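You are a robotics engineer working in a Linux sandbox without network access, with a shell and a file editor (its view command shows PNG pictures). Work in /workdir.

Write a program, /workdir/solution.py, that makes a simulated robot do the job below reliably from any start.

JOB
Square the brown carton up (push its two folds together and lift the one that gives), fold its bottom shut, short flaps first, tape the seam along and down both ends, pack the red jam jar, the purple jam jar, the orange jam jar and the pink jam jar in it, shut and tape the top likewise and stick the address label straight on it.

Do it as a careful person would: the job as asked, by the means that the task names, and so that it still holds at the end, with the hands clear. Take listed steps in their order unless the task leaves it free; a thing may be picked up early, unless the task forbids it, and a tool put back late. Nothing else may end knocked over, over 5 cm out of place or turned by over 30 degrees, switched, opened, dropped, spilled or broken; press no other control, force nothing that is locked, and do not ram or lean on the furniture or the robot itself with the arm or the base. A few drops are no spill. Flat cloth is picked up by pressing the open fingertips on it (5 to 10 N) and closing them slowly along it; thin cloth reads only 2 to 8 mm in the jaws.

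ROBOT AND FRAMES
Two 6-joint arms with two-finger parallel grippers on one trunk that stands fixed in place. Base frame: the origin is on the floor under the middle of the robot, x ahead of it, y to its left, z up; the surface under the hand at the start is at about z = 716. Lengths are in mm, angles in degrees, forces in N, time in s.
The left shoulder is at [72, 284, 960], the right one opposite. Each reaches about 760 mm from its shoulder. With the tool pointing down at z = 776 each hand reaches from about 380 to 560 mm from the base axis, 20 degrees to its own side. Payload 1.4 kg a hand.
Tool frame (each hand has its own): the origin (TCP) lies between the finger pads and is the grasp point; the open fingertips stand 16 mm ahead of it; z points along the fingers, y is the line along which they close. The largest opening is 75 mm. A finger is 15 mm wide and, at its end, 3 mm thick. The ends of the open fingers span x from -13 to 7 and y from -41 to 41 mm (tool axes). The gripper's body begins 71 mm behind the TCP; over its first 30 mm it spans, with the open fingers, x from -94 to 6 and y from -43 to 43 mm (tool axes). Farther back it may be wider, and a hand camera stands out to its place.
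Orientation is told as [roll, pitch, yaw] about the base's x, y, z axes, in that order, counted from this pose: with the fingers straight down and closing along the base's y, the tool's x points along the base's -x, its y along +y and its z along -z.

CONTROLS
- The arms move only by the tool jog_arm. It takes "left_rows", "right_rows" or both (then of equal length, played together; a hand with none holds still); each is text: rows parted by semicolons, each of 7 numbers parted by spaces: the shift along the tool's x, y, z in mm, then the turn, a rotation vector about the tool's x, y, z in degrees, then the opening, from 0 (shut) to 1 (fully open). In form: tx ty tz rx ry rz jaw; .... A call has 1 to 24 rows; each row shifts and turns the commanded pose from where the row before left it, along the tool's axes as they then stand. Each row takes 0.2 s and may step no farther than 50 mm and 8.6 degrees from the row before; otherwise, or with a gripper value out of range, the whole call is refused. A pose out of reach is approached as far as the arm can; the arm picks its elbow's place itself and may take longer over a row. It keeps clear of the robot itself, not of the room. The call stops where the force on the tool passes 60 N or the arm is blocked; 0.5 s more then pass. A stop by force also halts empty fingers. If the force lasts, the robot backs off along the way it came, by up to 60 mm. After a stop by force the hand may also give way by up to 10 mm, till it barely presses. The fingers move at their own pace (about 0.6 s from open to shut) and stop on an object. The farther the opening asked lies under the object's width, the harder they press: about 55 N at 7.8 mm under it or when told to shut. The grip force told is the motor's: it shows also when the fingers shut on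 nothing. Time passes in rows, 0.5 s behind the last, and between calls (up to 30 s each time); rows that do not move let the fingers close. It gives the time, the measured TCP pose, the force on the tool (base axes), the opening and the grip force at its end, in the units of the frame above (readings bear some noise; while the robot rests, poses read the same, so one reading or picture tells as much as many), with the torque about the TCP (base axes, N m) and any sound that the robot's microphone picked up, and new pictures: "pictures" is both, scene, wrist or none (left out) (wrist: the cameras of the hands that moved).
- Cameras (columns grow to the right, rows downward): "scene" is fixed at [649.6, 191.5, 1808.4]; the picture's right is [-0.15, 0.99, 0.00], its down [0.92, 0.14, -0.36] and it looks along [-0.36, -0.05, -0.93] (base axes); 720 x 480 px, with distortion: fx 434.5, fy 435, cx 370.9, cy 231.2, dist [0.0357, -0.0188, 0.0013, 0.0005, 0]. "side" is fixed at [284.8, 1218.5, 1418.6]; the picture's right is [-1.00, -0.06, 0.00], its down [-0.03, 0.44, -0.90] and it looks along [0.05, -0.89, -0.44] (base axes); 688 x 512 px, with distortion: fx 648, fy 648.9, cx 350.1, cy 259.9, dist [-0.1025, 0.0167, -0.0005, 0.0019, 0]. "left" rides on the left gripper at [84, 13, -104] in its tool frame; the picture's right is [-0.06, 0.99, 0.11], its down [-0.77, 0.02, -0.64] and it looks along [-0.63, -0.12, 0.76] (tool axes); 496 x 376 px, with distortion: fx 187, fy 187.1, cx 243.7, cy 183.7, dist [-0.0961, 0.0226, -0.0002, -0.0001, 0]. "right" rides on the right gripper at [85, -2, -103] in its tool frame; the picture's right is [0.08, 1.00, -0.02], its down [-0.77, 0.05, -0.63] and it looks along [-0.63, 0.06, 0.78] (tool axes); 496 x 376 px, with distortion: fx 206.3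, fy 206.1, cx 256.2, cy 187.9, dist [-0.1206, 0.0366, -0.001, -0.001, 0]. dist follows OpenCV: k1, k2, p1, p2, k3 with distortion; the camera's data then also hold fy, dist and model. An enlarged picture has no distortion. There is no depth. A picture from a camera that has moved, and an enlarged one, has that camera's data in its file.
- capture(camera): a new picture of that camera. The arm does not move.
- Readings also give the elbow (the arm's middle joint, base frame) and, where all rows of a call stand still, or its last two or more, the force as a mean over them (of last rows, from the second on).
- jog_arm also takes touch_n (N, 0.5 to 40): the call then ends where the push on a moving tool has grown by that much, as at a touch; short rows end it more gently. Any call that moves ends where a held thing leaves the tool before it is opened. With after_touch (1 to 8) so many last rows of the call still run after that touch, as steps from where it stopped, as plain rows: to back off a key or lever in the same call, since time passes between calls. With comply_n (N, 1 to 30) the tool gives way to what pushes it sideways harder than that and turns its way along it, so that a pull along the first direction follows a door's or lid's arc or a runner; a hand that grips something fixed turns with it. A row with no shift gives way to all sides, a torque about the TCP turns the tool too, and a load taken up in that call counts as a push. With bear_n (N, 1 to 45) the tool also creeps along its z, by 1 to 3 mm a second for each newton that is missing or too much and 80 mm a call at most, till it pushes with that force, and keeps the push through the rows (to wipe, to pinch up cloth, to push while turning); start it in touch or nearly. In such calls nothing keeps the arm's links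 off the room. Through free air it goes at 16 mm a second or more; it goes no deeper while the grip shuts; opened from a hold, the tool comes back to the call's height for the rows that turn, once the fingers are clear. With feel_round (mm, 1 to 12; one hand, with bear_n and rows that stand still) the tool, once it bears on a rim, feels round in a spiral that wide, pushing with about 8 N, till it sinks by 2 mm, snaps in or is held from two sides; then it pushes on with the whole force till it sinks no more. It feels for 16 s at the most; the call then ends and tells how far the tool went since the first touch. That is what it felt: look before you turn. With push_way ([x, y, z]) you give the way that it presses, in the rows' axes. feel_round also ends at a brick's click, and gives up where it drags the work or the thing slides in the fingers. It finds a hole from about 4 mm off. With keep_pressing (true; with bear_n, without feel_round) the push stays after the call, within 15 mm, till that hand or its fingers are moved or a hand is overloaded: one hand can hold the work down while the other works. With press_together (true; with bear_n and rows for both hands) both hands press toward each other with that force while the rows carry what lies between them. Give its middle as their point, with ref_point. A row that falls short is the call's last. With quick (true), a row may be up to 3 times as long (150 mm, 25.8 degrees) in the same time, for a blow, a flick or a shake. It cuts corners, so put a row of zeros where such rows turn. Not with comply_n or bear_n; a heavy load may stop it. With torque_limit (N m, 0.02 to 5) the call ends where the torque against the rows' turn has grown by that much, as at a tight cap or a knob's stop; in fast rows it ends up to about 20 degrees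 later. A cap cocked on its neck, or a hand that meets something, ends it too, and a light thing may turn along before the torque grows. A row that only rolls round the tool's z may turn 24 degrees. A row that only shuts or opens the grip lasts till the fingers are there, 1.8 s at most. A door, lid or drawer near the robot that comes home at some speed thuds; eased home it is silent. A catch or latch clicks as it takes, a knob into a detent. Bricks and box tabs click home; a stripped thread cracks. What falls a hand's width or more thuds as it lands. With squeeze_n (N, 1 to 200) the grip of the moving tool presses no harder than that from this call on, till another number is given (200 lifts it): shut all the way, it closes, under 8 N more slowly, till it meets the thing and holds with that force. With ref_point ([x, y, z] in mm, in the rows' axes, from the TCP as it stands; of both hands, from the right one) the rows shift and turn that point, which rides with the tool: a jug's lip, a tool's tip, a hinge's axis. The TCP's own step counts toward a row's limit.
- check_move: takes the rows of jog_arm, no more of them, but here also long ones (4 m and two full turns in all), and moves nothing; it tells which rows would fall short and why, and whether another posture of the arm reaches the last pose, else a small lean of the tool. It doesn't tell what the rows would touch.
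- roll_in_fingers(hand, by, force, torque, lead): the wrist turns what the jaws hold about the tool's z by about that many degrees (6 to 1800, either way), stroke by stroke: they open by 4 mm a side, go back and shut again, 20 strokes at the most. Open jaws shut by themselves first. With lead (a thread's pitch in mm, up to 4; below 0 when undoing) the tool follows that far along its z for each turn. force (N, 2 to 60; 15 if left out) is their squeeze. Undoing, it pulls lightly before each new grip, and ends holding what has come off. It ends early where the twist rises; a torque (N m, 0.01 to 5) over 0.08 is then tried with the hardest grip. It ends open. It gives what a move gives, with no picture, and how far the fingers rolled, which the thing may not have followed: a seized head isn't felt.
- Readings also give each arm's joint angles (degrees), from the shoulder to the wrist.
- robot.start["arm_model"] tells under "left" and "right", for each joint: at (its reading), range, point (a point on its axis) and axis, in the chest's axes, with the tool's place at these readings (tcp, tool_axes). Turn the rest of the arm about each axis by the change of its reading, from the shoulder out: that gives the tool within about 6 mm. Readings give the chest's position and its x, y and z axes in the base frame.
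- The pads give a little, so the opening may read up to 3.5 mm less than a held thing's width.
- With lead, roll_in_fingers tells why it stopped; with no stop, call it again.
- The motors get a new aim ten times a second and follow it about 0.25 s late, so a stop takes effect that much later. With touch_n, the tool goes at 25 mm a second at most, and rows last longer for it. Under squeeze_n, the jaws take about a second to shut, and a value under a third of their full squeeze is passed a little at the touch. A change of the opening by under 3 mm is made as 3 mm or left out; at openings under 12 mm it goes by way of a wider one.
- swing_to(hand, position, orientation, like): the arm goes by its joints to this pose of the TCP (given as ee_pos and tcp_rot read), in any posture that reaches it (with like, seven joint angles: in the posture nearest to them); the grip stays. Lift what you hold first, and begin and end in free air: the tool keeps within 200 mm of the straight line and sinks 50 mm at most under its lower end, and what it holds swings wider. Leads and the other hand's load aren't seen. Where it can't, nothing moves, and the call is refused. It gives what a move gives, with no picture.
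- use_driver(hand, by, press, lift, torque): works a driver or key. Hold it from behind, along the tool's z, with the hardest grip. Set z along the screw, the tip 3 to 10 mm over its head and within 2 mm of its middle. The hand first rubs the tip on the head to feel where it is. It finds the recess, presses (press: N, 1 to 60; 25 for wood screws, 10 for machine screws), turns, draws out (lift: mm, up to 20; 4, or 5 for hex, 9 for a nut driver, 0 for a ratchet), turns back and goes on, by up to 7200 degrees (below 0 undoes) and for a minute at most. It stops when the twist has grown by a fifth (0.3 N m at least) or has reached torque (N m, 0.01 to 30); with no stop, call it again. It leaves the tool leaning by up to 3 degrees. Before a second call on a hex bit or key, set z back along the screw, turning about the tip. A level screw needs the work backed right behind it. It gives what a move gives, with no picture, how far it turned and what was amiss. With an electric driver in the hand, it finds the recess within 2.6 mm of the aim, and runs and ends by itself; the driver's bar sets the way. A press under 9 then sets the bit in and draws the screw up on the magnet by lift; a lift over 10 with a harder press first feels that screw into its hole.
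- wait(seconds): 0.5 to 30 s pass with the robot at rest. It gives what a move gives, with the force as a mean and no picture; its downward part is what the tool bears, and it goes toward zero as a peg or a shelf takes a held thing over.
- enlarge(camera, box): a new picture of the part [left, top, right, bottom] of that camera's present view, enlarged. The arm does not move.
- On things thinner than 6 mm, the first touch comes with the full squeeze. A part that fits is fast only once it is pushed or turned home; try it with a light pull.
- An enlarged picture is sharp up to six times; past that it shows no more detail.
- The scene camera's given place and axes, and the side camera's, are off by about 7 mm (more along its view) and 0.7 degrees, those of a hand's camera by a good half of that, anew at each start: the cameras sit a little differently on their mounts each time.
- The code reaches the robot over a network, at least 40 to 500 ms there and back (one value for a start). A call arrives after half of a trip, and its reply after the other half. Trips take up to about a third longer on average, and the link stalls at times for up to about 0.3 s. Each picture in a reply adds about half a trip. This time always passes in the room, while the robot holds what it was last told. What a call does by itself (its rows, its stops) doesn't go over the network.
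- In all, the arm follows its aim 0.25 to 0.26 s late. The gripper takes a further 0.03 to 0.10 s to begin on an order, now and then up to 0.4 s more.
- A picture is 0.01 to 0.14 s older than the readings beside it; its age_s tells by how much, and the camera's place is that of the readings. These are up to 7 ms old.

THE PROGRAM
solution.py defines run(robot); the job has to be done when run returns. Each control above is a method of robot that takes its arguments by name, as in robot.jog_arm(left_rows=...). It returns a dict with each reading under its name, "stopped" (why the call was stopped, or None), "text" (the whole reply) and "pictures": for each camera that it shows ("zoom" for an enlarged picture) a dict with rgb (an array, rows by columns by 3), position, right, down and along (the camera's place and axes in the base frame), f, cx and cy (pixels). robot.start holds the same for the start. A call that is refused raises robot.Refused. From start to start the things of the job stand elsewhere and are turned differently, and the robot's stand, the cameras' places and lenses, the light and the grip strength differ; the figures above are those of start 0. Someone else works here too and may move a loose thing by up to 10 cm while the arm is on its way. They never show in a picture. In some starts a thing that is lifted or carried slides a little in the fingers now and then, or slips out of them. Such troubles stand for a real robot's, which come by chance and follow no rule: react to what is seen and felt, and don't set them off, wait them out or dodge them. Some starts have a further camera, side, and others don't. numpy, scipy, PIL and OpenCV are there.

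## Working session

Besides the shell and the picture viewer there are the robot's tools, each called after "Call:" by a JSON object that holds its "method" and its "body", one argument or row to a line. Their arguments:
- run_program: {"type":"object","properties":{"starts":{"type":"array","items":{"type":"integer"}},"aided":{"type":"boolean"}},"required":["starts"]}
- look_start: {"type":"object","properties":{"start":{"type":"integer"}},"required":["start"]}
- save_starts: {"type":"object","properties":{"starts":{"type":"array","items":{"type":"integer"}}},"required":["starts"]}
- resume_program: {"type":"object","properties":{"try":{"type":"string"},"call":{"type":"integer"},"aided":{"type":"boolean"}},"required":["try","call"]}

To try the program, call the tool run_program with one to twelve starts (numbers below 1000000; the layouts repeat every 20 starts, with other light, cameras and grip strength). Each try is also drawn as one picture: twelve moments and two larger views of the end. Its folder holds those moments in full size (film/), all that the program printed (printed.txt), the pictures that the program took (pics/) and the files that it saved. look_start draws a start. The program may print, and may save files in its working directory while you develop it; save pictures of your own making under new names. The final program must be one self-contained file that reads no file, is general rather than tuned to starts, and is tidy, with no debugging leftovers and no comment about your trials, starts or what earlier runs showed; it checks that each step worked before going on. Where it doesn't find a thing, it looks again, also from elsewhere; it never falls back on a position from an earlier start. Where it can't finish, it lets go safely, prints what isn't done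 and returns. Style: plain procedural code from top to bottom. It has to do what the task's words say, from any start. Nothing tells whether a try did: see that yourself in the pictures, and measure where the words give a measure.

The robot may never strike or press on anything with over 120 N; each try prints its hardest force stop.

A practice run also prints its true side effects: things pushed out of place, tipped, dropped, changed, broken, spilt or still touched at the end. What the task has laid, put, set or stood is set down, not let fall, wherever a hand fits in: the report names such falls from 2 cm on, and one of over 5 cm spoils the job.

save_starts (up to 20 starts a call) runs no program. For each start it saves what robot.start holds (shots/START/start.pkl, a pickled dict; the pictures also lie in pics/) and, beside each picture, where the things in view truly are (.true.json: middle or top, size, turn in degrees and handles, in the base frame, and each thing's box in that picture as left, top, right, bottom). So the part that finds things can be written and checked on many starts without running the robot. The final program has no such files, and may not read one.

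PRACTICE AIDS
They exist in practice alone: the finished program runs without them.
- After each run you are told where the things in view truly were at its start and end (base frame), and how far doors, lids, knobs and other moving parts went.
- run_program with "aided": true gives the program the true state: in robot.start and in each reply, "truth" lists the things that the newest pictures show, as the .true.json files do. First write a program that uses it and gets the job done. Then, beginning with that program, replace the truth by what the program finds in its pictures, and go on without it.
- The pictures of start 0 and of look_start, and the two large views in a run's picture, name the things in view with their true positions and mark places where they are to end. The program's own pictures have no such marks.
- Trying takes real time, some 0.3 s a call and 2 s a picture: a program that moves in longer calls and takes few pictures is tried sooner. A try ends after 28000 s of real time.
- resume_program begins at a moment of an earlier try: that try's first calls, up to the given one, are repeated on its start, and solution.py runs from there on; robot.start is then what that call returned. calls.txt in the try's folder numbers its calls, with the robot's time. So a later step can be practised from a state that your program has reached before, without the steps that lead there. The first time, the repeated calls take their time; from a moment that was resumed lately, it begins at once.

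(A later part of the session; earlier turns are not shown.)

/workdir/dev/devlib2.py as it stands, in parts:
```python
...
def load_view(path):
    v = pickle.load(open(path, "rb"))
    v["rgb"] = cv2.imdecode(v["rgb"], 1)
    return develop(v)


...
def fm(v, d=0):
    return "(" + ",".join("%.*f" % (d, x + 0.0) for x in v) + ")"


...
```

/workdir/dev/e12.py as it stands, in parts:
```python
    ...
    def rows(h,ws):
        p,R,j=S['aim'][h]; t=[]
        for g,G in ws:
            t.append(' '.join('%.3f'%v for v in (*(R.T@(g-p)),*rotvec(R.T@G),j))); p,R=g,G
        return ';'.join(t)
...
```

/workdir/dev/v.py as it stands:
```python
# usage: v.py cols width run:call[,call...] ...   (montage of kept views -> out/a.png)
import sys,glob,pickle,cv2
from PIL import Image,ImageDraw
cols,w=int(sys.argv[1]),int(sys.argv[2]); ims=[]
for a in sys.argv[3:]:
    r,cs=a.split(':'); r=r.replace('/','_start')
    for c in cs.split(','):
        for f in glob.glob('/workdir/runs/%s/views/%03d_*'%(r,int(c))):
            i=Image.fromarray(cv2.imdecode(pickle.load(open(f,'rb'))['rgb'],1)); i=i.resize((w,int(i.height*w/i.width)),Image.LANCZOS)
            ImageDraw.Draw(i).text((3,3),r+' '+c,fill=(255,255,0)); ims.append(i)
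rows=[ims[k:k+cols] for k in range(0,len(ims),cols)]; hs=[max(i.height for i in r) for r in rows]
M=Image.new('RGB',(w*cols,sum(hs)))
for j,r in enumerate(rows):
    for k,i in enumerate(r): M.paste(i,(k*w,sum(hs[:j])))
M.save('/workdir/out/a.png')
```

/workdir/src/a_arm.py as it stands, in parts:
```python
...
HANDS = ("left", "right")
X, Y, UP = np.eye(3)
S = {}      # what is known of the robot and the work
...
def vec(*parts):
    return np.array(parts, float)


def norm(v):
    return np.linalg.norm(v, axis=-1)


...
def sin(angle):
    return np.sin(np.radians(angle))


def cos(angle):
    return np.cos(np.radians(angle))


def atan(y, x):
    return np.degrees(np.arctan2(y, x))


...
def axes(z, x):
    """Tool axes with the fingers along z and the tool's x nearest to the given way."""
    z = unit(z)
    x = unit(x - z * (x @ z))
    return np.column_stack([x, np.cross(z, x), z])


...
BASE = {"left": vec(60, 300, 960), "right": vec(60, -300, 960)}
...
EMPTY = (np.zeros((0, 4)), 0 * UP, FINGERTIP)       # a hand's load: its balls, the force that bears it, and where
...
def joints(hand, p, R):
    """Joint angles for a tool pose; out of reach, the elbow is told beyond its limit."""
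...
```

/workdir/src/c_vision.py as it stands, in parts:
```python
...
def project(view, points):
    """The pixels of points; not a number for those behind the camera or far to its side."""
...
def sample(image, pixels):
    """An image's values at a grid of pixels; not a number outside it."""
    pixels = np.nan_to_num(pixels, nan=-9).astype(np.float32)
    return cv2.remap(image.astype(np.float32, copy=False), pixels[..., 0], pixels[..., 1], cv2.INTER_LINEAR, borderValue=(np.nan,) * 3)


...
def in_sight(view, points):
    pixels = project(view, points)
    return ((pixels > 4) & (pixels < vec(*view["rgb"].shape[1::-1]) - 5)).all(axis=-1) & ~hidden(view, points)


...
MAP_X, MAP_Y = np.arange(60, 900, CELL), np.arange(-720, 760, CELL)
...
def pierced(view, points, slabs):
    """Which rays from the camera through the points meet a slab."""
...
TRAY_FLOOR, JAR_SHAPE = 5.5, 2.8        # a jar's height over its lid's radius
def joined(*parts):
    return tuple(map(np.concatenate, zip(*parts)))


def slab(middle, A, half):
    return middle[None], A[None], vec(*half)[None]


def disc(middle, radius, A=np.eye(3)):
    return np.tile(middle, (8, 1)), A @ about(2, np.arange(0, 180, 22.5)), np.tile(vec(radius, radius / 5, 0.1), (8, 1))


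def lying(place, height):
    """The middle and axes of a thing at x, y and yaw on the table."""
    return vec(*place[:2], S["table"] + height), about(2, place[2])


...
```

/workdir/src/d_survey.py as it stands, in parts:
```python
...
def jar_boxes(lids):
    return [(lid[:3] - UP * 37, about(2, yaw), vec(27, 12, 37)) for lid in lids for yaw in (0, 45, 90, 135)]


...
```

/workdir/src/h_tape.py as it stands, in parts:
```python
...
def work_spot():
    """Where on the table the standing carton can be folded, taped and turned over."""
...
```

View /workdir/out/a.png

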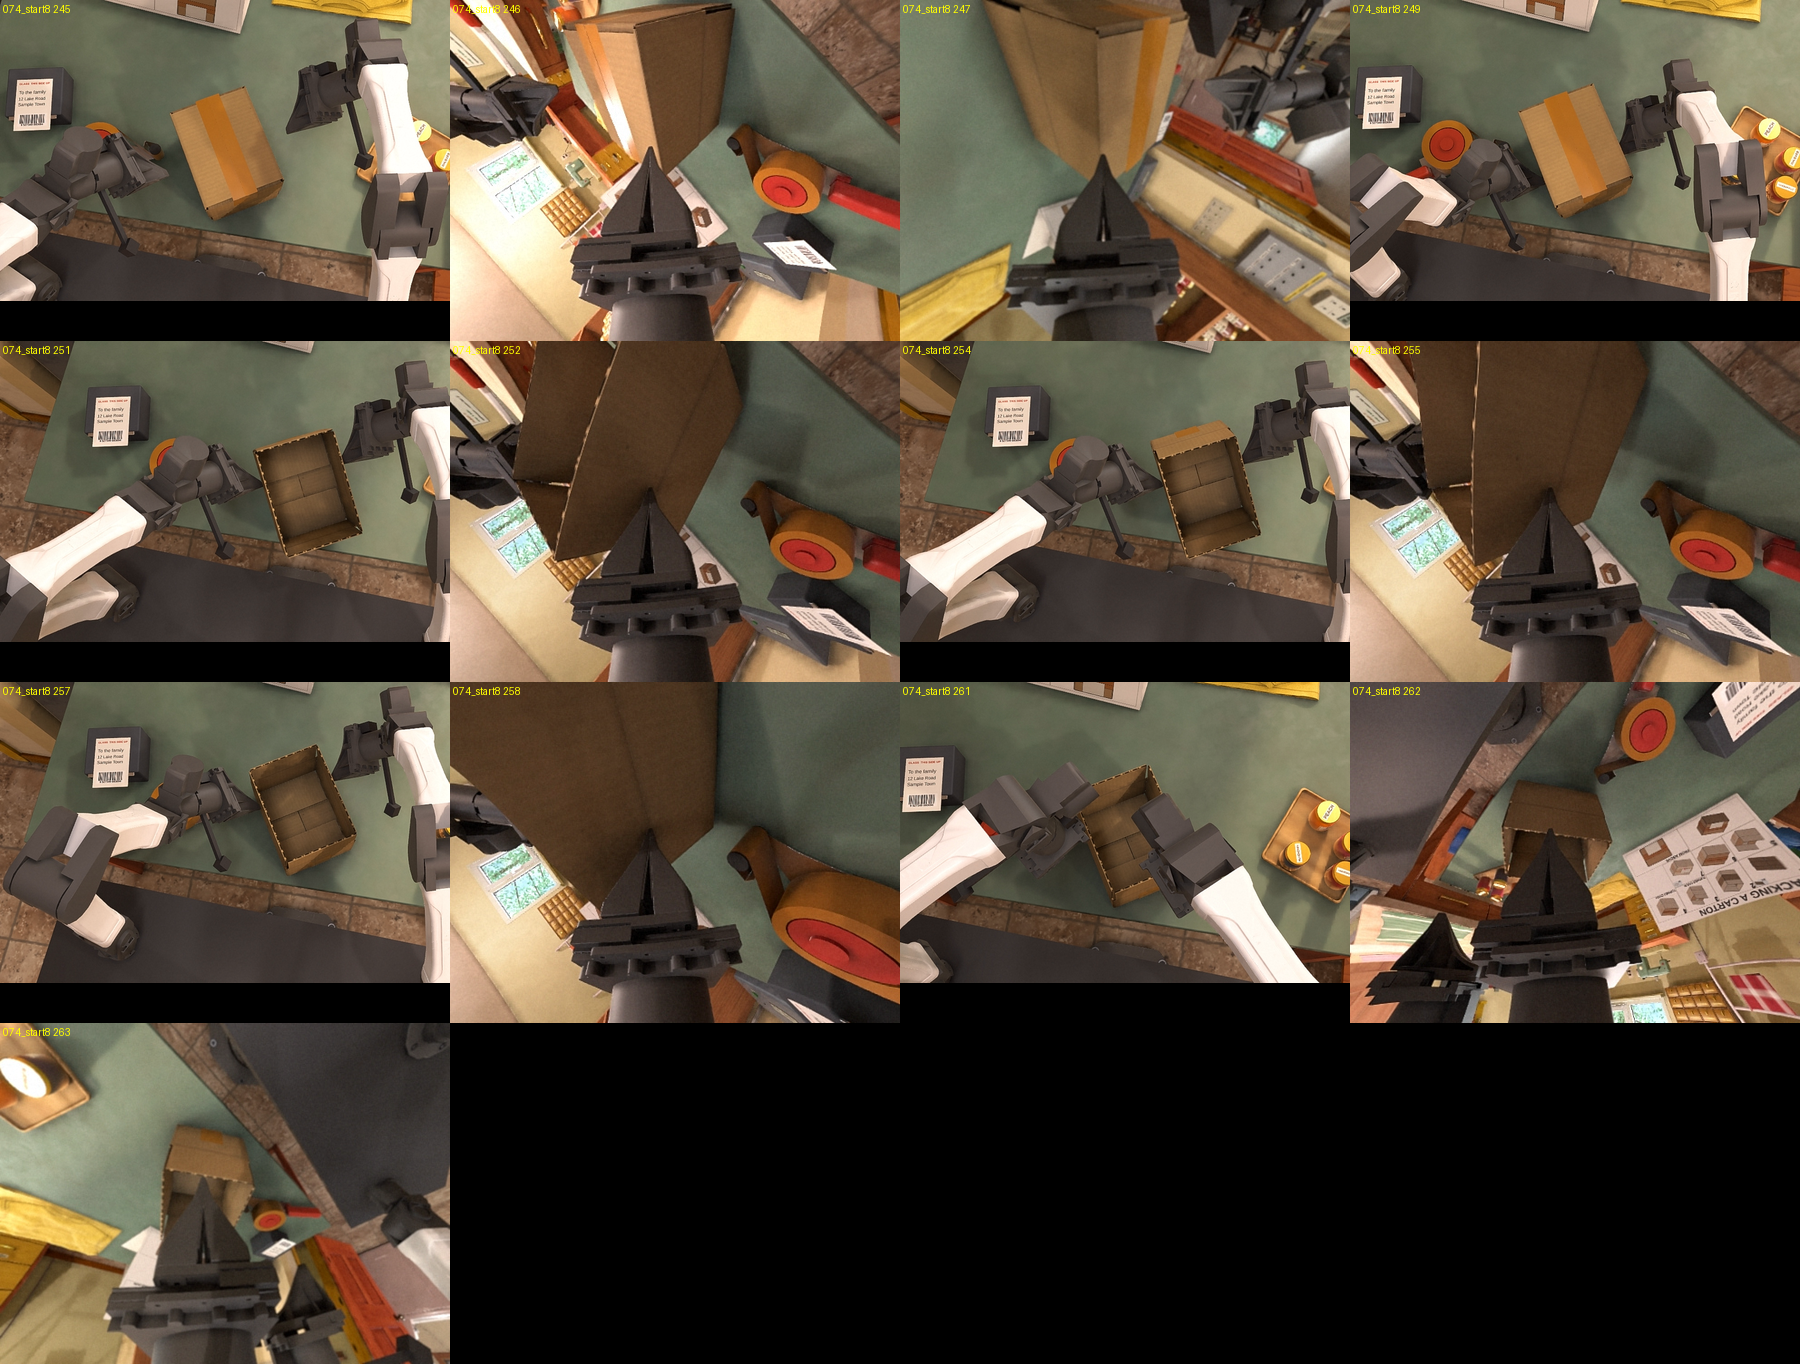

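```bash
cd /workdir && grep -n "def pack_jar" -A32 dev/steps.py; cat dev/e14.py dev/e15.py; python3 - <<'E'
exec(open('/workdir/dev/off.py').read())
for s in range(20):
    L=pickle.load(open(f'/workdir/out/lay{s}.pkl','rb'))
    print(s,'tab%.0f'%L['table'],'tray',fm(L['tray']),'lids',*[fm(l[:2])+'r%.0f'%norm(l[:2]-BASE['right'][:2]) for l in L['lids']],'lab',fm(L['label']),'gun',fm(L['gun']))
E
```

```text
234:def pack_jar(robot, top, others, c, B, x, y):
235-    best = None
236-    for yaw in range(-180, 180, 10):
237-        R = axes(-UP, x=vec(cos(yaw), sin(yaw), 0))
238-        p, R, _ = tip('right', top - UP * 3, R, at=(0, 0, 0))
239-        room = min([np.linalg.norm((top + s * 40 * R[:, 1] - o)[:2]) for s in (1, -1) for o in others] + [55])
240-        score = room - abs(joints('right', p, R)[0][5] - np.sign(y) * -90) / 30 + 200 * -R[2, 2]
241-        if best is None or score > best[0]:
242-            best = (score, p, R)
243-    _, p, R = best
244-    swing(robot, right=tip('right', p + UP * 70, R, 1.0, at=(0, 0, 0)))
245-    snap(robot, 'jar', 'right')
246-    move(robot, right=(p, R), step=12)
247-    grip(robot, right=0)
248-    show('gripped')
249-    G = axes(-UP, x=B[:, 1] * np.sign(y))
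250-    spot = c + B @ vec(x, y, 0)
251-    high = S['table'] + 265
252-    move(robot, right=[tip('right', vec(p[0], p[1], z), R, at=(0, 0, 0)) for z in (p[2] + 90, high)])
253-    swing(robot, right=tip('right', vec(*spot[:2], high), G, at=(0, 0, 0)), step=30)
254-    snap(robot, 'over', 'right')
255-    low = S['table'] + 7.5 + 65 - 3
256-    down = [tip('right', vec(*spot[:2], z), G, push=UP * 2, at=(0, 0, 0)) for z in np.linspace(high, low, 8)]
257-    move(robot, right=down, step=12)
258-    bshow('in', 'top')
259-    snap(robot, 'in', 'side', c + UP * 90, 200)
260-    grip(robot, right=0.85)
261-    move(robot, right=down[::-1], step=15)
262-    bshow('out', 'top')
263-    print([(fm(B.T @ (t['centre'] - c)), t['tilt']) for t in DEV['truth'] if t['name'] == 'jam jar'])
264-
265-
266-def tape(robot, end, c, B):
def lshow(robot,tag,at=None):
    p,R=pose('left')
    snap(robot,tag,'side',p+R[:,2]*30 if at is None else at,140)
    t=truth('address label')
    if not t: robot.capture(camera='left'); t=truth('address label')
    print('[%d]'%DEV['n'],tag,fm(p),fm(felt('left')),gap('left'),t and (t['centre'],t['size'],t['yaw'],t['tilt'],t['foot_top_z']))
def run(robot):
    robot=begin(robot,('054_start8',275))
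    c,A=vec(417,453,802),turn(UP,14)
    d=turn(UP,-35)@A[:,0]
    R=axes(d*cos(13)-UP*sin(13),y=-UP)
    p=c+A@vec(-52,22,0)
    swing(robot,left=tip('left',p-d*45+UP*40,R,.5,at=(0,0,0)))
    move(robot,left=tip('left',p-d*40,R,.5,at=(0,0,0)),step=10)
    move(robot,left=tip('left',p,R,.5,at=(0,0,0)),step=8)
    lshow(robot,'at'); snap(robot,'at','left')
    grip(robot,left=0)
    lshow(robot,'shut'); snap(robot,'shut','left')
    move(robot,left=tip('left',p+UP*20,R,0,at=(0,0,0)),step=5)
    lshow(robot,'up20')
    move(robot,left=tip('left',p+UP*60,R,0,at=(0,0,0)),step=5)
    lshow(robot,'up60')
    move(robot,left=tip('left',p+UP*130,R,0,at=(0,0,0)),step=8)
    lshow(robot,'up130'); snap(robot,'up','left')
def lshow(robot,tag,at=None):
    p,R=pose('left')
    snap(robot,tag,'side',p+R[:,2]*30 if at is None else at,150)
    t=truth('address label')
    if not t: robot.capture(camera='left'); t=truth('address label')
    print('[%d]'%DEV['n'],tag,fm(p),fm(felt('left')),gap('left'),t and (t['centre'],t['yaw'],t['tilt'],t['foot_top_z']))
def run(robot):
    robot=begin(robot,('055_start8',290))
    c,A=vec(424,-7,827),turn(UP,30)
    a,b,_=A.T
    c=c+b*30
    d=turn(UP,-35)@A[:,0]
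    R=axes(d*cos(22)-UP*sin(22),y=-UP)
    p=c+A@vec(-54,22,0)
    L=lambda q,j=0: tip('left',q,R,j,at=(0,0,0))
    swing(robot,left=L(p+UP*110+a*14),step=25)
    lshow(robot,'over',c)
    move(robot,left=L(p+UP*50+a*14),step=6)
    lshow(robot,'50',c)
    move(robot,left=L(p+UP*30+a*5),step=6)
    lshow(robot,'30',c)
    move(robot,left=L(p+UP*14),step=6)
    lshow(robot,'14',c)
    RR=lean(b,35,-a)
    T=lambda x,z,f=0,y=0: tip('right',c+A@vec(x,y,z),RR,0,-UP*f)
    swing(robot,right=T(35,60))
    move(robot,right=[T(35,0),T(35,0,6),T(5,0,6)],step=8)
    lshow(robot,'press',c)
    grip(robot,left=0.15)
    lshow(robot,'open',c)
    move(robot,left=L(p+UP*18-d*45,.15),step=6)
    lshow(robot,'back',c)
    move(robot,left=L(p+UP*90-d*45+b*100,.15),step=20)
    move(robot,right=[T(-52,0,6),T(-52,60)],step=8)
    lshow(robot,'done',c)
    snap(robot,'done','right')
0 tab717 tray (256,-416,-6,196) lids (200,-473)r223 (276,-470)r275 (204,-359)r156 (297,-369)r247 lab (303,418,3) gun (326,261,-4)
1 tab723 tray (420,-452,-24,188) lids (461,-507)r451 (385,-395)r339 (359,-484)r351 (467,-445)r432 lab (539,337,21) gun (476,178,-3)
2 tab718 tray (424,-308,-33,196) lids (361,-297)r301 (409,-232)r356 (455,-356)r399 (480,-281)r420 lab (544,506,-25) gun (529,320,-0)
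3 tab728 tray (276,-408,-15,196) lids (354,-365)r301 (258,-346)r203 (233,-450)r229 (310,-451)r292 lab (367,366,-13) gun (347,213,-2)
4 tab728 tray (276,-384,-6,180) lids (297,-417)r264 (307,-343)r251 (227,-348)r174 (229,-415)r204 lab (431,411,-6) gun (373,246,3)
5 tab722 tray (528,-212,27,188) lids (581,-218)r527 (536,-168)r494 (513,-286)r453 (462,-207)r413 lab (461,517,1) gun (459,368,1)
6 tab724 tray (488,-296,9,188) lids (435,-270)r376 (530,-333)r471 (535,-263)r476 (437,-339)r379 lab (501,516,-15) gun (466,324,4)
7 tab724 tray (372,-460,-3,188) lids (414,-411)r371 (430,-516)r428 (326,-513)r341 (331,-434)r302 lab (479,345,-14) gun (455,195,-5)
8 tab726 tray (472,-368,-21,188) lids (404,-410)r361 (425,-314)r365 (522,-363)r466 (469,-422)r427 lab (415,452,14) gun (458,306,-5)
9 tab709 tray (552,-300,-12,204) lids (501,-255)r443 (495,-349)r438 (587,-347)r529 (579,-269)r520 lab (484,435,19) gun (477,274,6)
10 tab721 tray (408,-192,42,180) lids (407,-265)r349 (459,-202)r411 (336,-184)r299 (422,-131)r400 lab (368,557,39) gun (390,392,2)
11 tab729 tray (352,-480,30,188) lids (367,-402)r324 (301,-464)r292 (327,-524)r349 (400,-490)r389 lab (374,346,-3) gun (368,205,-20)
12 tab712 tray (396,-480,-3,188) lids (433,-513)r430 (431,-449)r400 (372,-431)r338 (351,-510)r359 lab (443,337,-8) gun (474,164,-3)
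13 tab713 tray (404,-308,24,204) lids (455,-335)r397 (413,-236)r359 (391,-371)r339 (347,-274)r288 lab (363,433,7) gun (351,285,0)
14 tab714 tray (444,-424,18,204) lids (528,-445)r490 (460,-366)r405 (366,-404)r323 (414,-466)r391 lab (542,397,-30) gun (477,208,15)
15 tab712 tray (552,-348,-12,188) lids (512,-391)r461 (527,-306)r467 (579,-408)r530 (616,-310)r556 lab (539,456,-5) gun (488,294,-2)
16 tab711 tray (484,-424,-42,180) lids (434,-439)r399 (483,-496)r466 (472,-367)r417 (518,-426)r475 lab (551,402,-19) gun (469,214,5)
17 tab725 tray (480,-440,9,204) lids (502,-402)r454 (464,-479)r442 (534,-497)r513 (436,-386)r386 lab (364,360,-24) gun (424,188,2)
18 tab714 tray (440,-300,24,196) lids (416,-338)r358 (388,-271)r329 (461,-255)r404 (513,-317)r453 lab (492,430,31) gun (421,279,2)
19 tab724 tray (456,-240,27,196) lids (397,-208)r349 (423,-276)r364 (462,-184)r418 (492,-284)r432 lab (444,558,-1) gun (483,379,-6)
```

```bash
cd /workdir && cat > /tmp/q.py <<'E'
sp,m=work_spot(); o,A=lying(sp,0)
LOG.append('%s m%.0f r%.0f'%(fm(sp),m,norm(sp[:2]-BASE['right'][:2])))
for a,b in ((46,36),(46,-36),(-46,36),(-46,-36)):
    q=joints('right',o+A@vec(a,b,72),A@axes(-UP,np.sign(b)*Y)); LOG.append('e%.0f,j%.0f'%(q[2],q[5]))
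LOG.append('tray'+fm(S['tray'])+' edge%.0f'%MAP_X[(S['on table'][:,np.abs(MAP_Y-sp[1]).argmin()]>0).argmax()])
E
dev/dr /tmp/q.py
```

```text
0 1s (400,-20,36) m18 r440 e66,j93 e65,j-85 e101,j94 e101,j-84 tray(256,-416,-6,196) edge120
1 1s (410,-40,24) m28 r436 e67,j101 e65,j-77 e101,j103 e100,j-74 tray(420,-452,-24,188) edge256
2 1s (430,10,28) m16 r483 e13,j100 e12,j-79 e81,j102 e79,j-76 tray(424,-308,-33,196) edge284
3 1s (400,-20,32) m22 r440 e62,j96 e61,j-82 e99,j98 e98,j-80 tray(276,-408,-15,196) edge120
4 1s (400,-10,28) m28 r447 e57,j100 e55,j-78 e95,j102 e94,j-76 tray(276,-384,-6,180) edge140
5 1s (420,70,28) m24 r516 e8,j106 e7,j-73 e71,j109 e69,j-69 tray(528,-212,27,188) edge248
6 1s (420,30,28) m29 r488 e13,j103 e12,j-76 e81,j105 e79,j-73 tray(488,-296,9,188) edge256
7 1s (410,-30,24) m30 r442 e59,j101 e57,j-77 e96,j104 e95,j-74 tray(372,-460,-3,188) edge208
8 1s (400,10,28) m30 r460 e47,j101 e45,j-77 e90,j104 e89,j-74 tray(472,-368,-21,188) edge240
9 1s (420,30,28) m28 r488 e12,j102 e12,j-76 e80,j105 e78,j-74 tray(552,-300,-12,204) edge272
10 1s (400,130,32) m17 r548 e-1,j108 e-2,j-71 e51,j111 e47,j-67 tray(408,-192,42,180) edge220
11 1s (380,-50,36) m15 r406 e76,j91 e75,j-87 e108,j91 e107,j-86 tray(352,-480,30,188) edge136
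12 1s (410,-40,24) m28 r436 e60,j100 e59,j-78 e97,j102 e96,j-75 tray(396,-480,-3,188) edge256
13 1s (390,40,36) m24 r474 e40,j98 e38,j-80 e88,j100 e87,j-78 tray(404,-308,24,204) edge168
14 1s (430,-20,28) m20 r464 e42,j96 e40,j-82 e89,j98 e88,j-80 tray(444,-424,18,204) edge284
15 1s (430,-40,28) m16 r452 e48,j95 e47,j-83 e91,j96 e91,j-81 tray(552,-348,-12,188) edge288
16 1s (420,-40,28) m20 r444 e61,j97 e60,j-82 e98,j98 e97,j-80 tray(484,-424,-42,180) edge276
17 1s (410,-30,24) m30 r442 e56,j100 e54,j-78 e95,j102 e94,j-75 tray(480,-440,9,204) edge208
18 1s (400,20,28) m30 r467 e27,j102 e14,j-77 e83,j104 e82,j-74 tray(440,-300,24,196) edge236
19 1s (430,90,28) m20 r538 e2,j106 e1,j-72 e60,j110 e56,j-69 tray(456,-240,27,196) edge288
```

```bash
cd /workdir && ls runs | tail -75 | tr '\n' ' '; ls runs/061_start3/views | tail -12; python3 - <<'E'
import pickle
v=pickle.load(open('/workdir/runs/074_start8/views/261_scene.pkl','rb'))
for t in v['truth']:
    if 'jar' in t['name']: print(t)
E
```

```text
024_start8 025_start8 026_start8 027_start8 028_start8 029_start8 030_start8 031_start8 032_start8 033_start8 034_start8 035_start8 036_start8 037_start8 038_start8 039_start8 040_start8 041_start8 042_start8 043_start8 044_start8 045_start8 046_start8 047_start8 048_start8 049_start8 050_start8 051_start8 052_start8 053_start8 054_start8 055_start8 056_start8 057_start8 058_start0 058_start1 058_start2 058_start3 058_start4 058_start8 059_start10 059_start11 059_start12 059_start13 059_start5 059_start6 059_start7 059_start9 060_start14 060_start15 060_start16 060_start17 060_start18 060_start19 060_start8 061_start0 061_start13 061_start19 061_start8 062_start0 062_start13 062_start19 062_start8 063_start8 064_start8 065_start8 066_start8 067_start8 068_start8 069_start8 070_start8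 071_start8 072_start8 073_start8 074_start8 {'name': 'jam jar', 'centre': [404.0, -410.0, 764.0], 'size': [50.0, 50.0, 65.0], 'yaw': 81.0, 'tilt': 0, 'foot_top_z': [732.0, 797.0]}
{'name': 'jam jar', 'centre': [425.0, -314.0, 764.0], 'size': [50.0, 50.0, 65.0], 'yaw': 14.0, 'tilt': 0, 'foot_top_z': [732.0, 797.0]}
{'name': 'jam jar', 'centre': [522.0, -363.0, 764.0], 'size': [50.0, 50.0, 65.0], 'yaw': -23.0, 'tilt': 0, 'foot_top_z': [732.0, 797.0]}
{'name': 'jam jar', 'centre': [469.0, -422.0, 764.0], 'size': [50.0, 50.0, 65.0], 'yaw': -18.0, 'tilt': 0, 'foot_top_z': [732.0, 797.0]}ls: cannot access 'runs/061_start3/views': No such file or directory
```

```bash
cd /workdir && ls runs/058_start3/views | tail -12 | tr '\n' ' '; cat > dev/j1.py <<'E'
exec(open('/workdir/dev/off.py').read())
RUN={**{s:'058' for s in (0,1,2,3,4)},**{s:'059' for s in (5,6,7,9,10,11,12,13)},**{s:'060' for s in (14,15,16,17,18,19,8)}}
def lay(s):
    S.clear(); S.update(pickle.load(open(f'/workdir/out/lay{s}.pkl','rb'))); S['load']={h:EMPTY for h in HANDS}
    return sorted(glob.glob(f'/workdir/runs/{RUN[s]}_start{s}/views/*'))
if __name__=='__main__':
  for s in (3,9):
    fs=lay(s)
    for f in fs[-9:]:
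        v=load_view(f); print(s,f.split('/')[-1],v['rgb'].shape,fm(v['focal']),fm(v['eye']),in_sight(v,np.array(S['lids'])[:,:3]),sum(t['name']=='jam jar' for t in v['truth']))
E
python3 dev/j1.py
```

```text
033_left.pkl 034_right.pkl 036_left.pkl 037_right.pkl 039_left.pkl 040_right.pkl 042_left.pkl 043_right.pkl 045_left.pkl 046_right.pkl 048_left.pkl 049_right.pkl 3 037_right.pkl (376, 496, 3) (162,163) (226,-137,986) [False False False False] 4
3 039_left.pkl (376, 496, 3) (216,217) (643,297,1250) [ True  True  True  True] 4
3 040_right.pkl (376, 496, 3) (162,163) (447,-157,1280) [False False False False] 4
3 042_left.pkl (376, 496, 3) (216,217) (334,695,1200) [ True  True  True  True] 4
3 043_right.pkl (376, 496, 3) (162,163) (208,-77,1205) [False  True False False] 4
3 045_left.pkl (376, 496, 3) (216,217) (418,269,1097) [ True False False False] 4
3 046_right.pkl (376, 496, 3) (162,163) (480,-577,1179) [ True  True  True  True] 4
3 048_left.pkl (376, 496, 3) (216,217) (395,246,1150) [ True  True  True  True] 4
3 049_right.pkl (376, 496, 3) (162,163) (430,-204,1197) [False False False False] 4
9 042_left.pkl (376, 496, 3) (173,173) (317,262,1033) [ True  True  True  True] 4
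9 043_right.pkl (376, 496, 3) (195,196) (177,-86,1097) [ True  True  True  True] 4
9 046_left.pkl (376, 496, 3) (173,173) (511,418,968) [ True  True  True  True] 4
9 047_right.pkl (376, 496, 3) (195,196) (381,-203,1201) [ True  True False  True] 4
9 050_left.pkl (376, 496, 3) (173,173) (401,263,1157) [ True  True  True  True] 4
9 051_right.pkl (376, 496, 3) (195,196) (222,-164,971) [False False False False] 4
9 054_left.pkl (376, 496, 3) (173,173) (439,430,940) [ True False  True  True] 4
9 055_right.pkl (376, 496, 3) (195,196) (272,-282,1120) [ True  True  True  True] 4
9 062_scene.pkl (480, 720, 3) (413,413) (616,-182,1880) [ True  True  True  True] 4
```

```bash
cd /workdir && for s in 0 8 13 19; do grep -m1 "lid " runs/062_start$s/log.txt; done; python3 dev/v.py 4 480 $(for s in 0 8 13 19; do echo 062/$s:$(grep -m1 "lid " runs/062_start$s/log.txt | tr -d '[' | cut -d']' -f1); done)
```

```text
[61] lid 0.92 (199.0,-470.0,791.0,25.5)
[61] lid 0.85 (522.0,-360.0,799.9,22.5)
[61] lid 0.85 (454.0,-333.0,787.2,24.5)
[61] lid 0.86 (399.0,-206.0,797.8,23.0)
```

View /workdir/out/a.png

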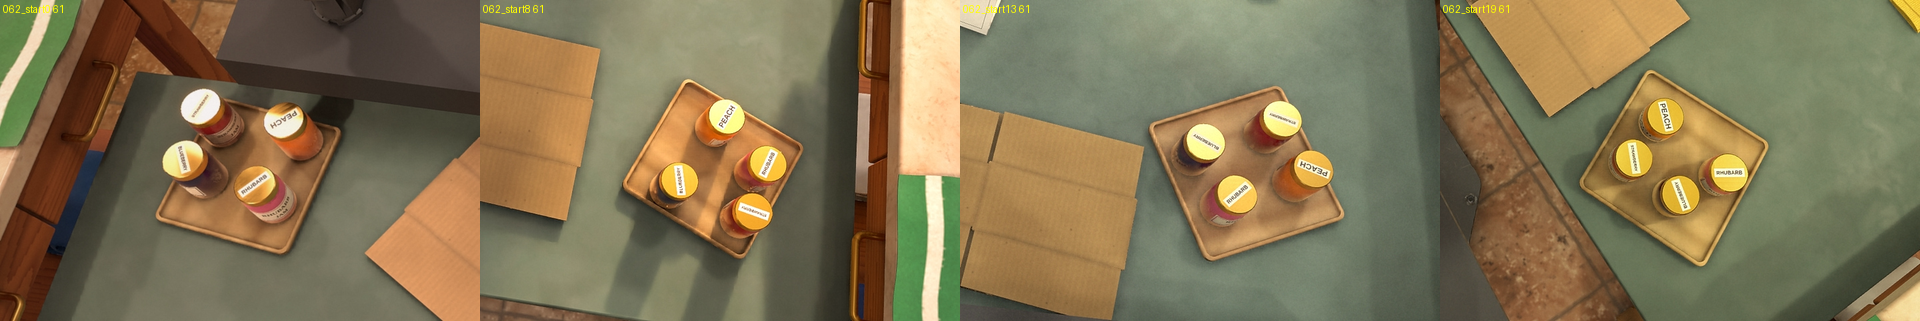

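```bash
cd /workdir && cat > src/i_pack.py <<'E'


# ---------------------------------------------------------------- packing the jars

def jam_samples(view, lids, lid):
    """The colours that a picture shows of a jar's side, between its lid and its paper band."""
    toward = atan(*(view["eye"] - lid[:3])[1::-1]) + np.linspace(-45, 45, 9)
    height = lid[2] - S["table"] - TRAY_FLOOR
    points = np.array([lid[:3] + vec(1.08 * lid[3] * cos(angle), 1.08 * lid[3] * sin(angle), -part * height) for angle in toward for part in PARTS_])
    others = [slab(*box) for box in jar_boxes([one for one in lids if one is not lid])]
    nearer = [one for one in others if norm(one[0] - view["eye"]) < norm(points[13] - view["eye"]) + 25]
    points = points[in_sight(view, points) & ~pierced(view, points, joined(disc(lid[:3] - 10 * UP, lid[3] + 3), *nearer))]
    return sample(view["hues"], project(view, points[None]))[0] if len(points) else np.zeros((0, 3))
E
cat > /tmp/j2.py <<'E'
__name__='x'
exec(open('/workdir/dev/j1.py').read())
PARTS_=(0.27,0.32,0.37)
out={}
for s in range(20):
    fs=lay(s); vs=[load_view(f) for f in fs]
    T=[[t for t in v['truth'] if t['name']=='jam jar'] for v in vs]; T=[t for t in T if len(t)==4][0]
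    lids=[min(S['lids'],key=lambda l:norm(l[:2]-t['centre'][:2])) for t in T]
    err=[l[:3]-vec(*t['centre'][:2],t['foot_top_z'][1]) for l,t in zip(lids,T)]
    mid=np.mean(lids,axis=0)[:3]; rows=[]
    for v in vs:
        d=v['eye']-mid; el=atan(d[2],norm(d[:2])); res=v['focal'][0]/norm(d)*cos(el)
        sm=[jam_samples(v,lids,l) for l in lids]
        if res>0.33 and el>25 and min(map(len,sm))>6: rows.append((res,el,np.array([np.median(x,axis=0) for x in sm])))
    out[s]=rows
    print(s,T[0]['size'],'r%.1f'%lids[0][3],fm(np.mean(err,axis=0)),len(rows),*([fm(x*100) for x in np.median([r[2] for r in rows],axis=0)] if rows else []))
pickle.dump(out,open('/tmp/jam.pkl','wb'))
E
python3 /tmp/j2.py
```

```text
0 [55.0, 55.0, 71.0] r25.4 (0,0,0) 2 (105,11,-76) (49,-24,-85) (74,66,-21) (84,-27,-9)
1 [49.0, 49.0, 64.0] r22.9 (0,0,0) 1 (129,-26,-76) (46,-35,-98) (82,53,-20) (99,-38,-31)
2 [56.0, 56.0, 73.0] r26.1 (0,0,0) 4 (102,38,-91) (36,-2,-90) (67,124,-61) (82,9,-51)
3 [52.0, 52.0, 68.0] r24.3 (0,0,0) 2 (98,55,-92) (36,-7,-110) (68,156,-91) (82,9,-48)
4 [55.0, 55.0, 71.0] r25.4 (0,0,0) 2 (112,18,-103) (26,-12,-81) (66,82,-44) (82,-9,-57)
5 [54.0, 54.0, 70.0] r25.0 (0,0,0) 4 (129,21,-90) (53,-16,-108) (81,120,-58) (95,-15,-34)
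6 [54.0, 54.0, 71.0] r25.4 (0,0,0) 5 (107,42,-80) (40,-1,-70) (63,139,-37) (79,-3,-14)
7 [53.0, 53.0, 69.0] r24.6 (0,0,0) 0
8 [50.0, 50.0, 65.0] r23.2 (0,0,0) 2 (101,18,-73) (28,-12,-79) (80,103,-35) (91,-6,-35)
9 [51.0, 51.0, 67.0] r23.9 (0,0,0) 2 (108,-1,-67) (37,-9,-78) (65,60,-25) (71,-9,-16)
10 [52.0, 52.0, 68.0] r24.3 (0,0,0) 6 (95,54,-93) (52,4,-78) (61,90,-49) (87,8,-28)
11 [49.0, 49.0, 64.0] r22.9 (0,0,0) 1 (74,2,-72) (30,-8,-58) (51,19,-18) (88,-19,-29)
12 [49.0, 49.0, 64.0] r22.9 (0,0,0) 2 (60,6,-53) (39,-2,-94) (51,39,-15) (81,-12,-24)
13 [53.0, 53.0, 69.0] r24.6 (0,0,0) 1 (99,18,-62) (53,-11,-104) (68,78,-17) (71,-7,-17)
14 [49.0, 49.0, 65.0] r23.2 (0,0,0) 1 (80,7,-52) (43,17,-20) (65,35,-18) (61,0,-25)
15 [55.0, 55.0, 72.0] r25.7 (0,0,0) 0
16 [55.0, 55.0, 71.0] r25.4 (0,0,0) 1 (103,15,-85) (51,-18,-113) (74,64,-41) (90,-16,-50)
17 [54.0, 54.0, 71.0] r25.4 (0,0,0) 0
18 [51.0, 51.0, 66.0] r23.6 (0,0,0) 4 (83,5,-70) (36,-8,-85) (68,68,-46) (86,-14,-25)
19 [50.0, 50.0, 66.0] r23.6 (0,0,0) 4 (64,38,-66) (44,21,-78) (61,101,-46) (70,22,-29)
```

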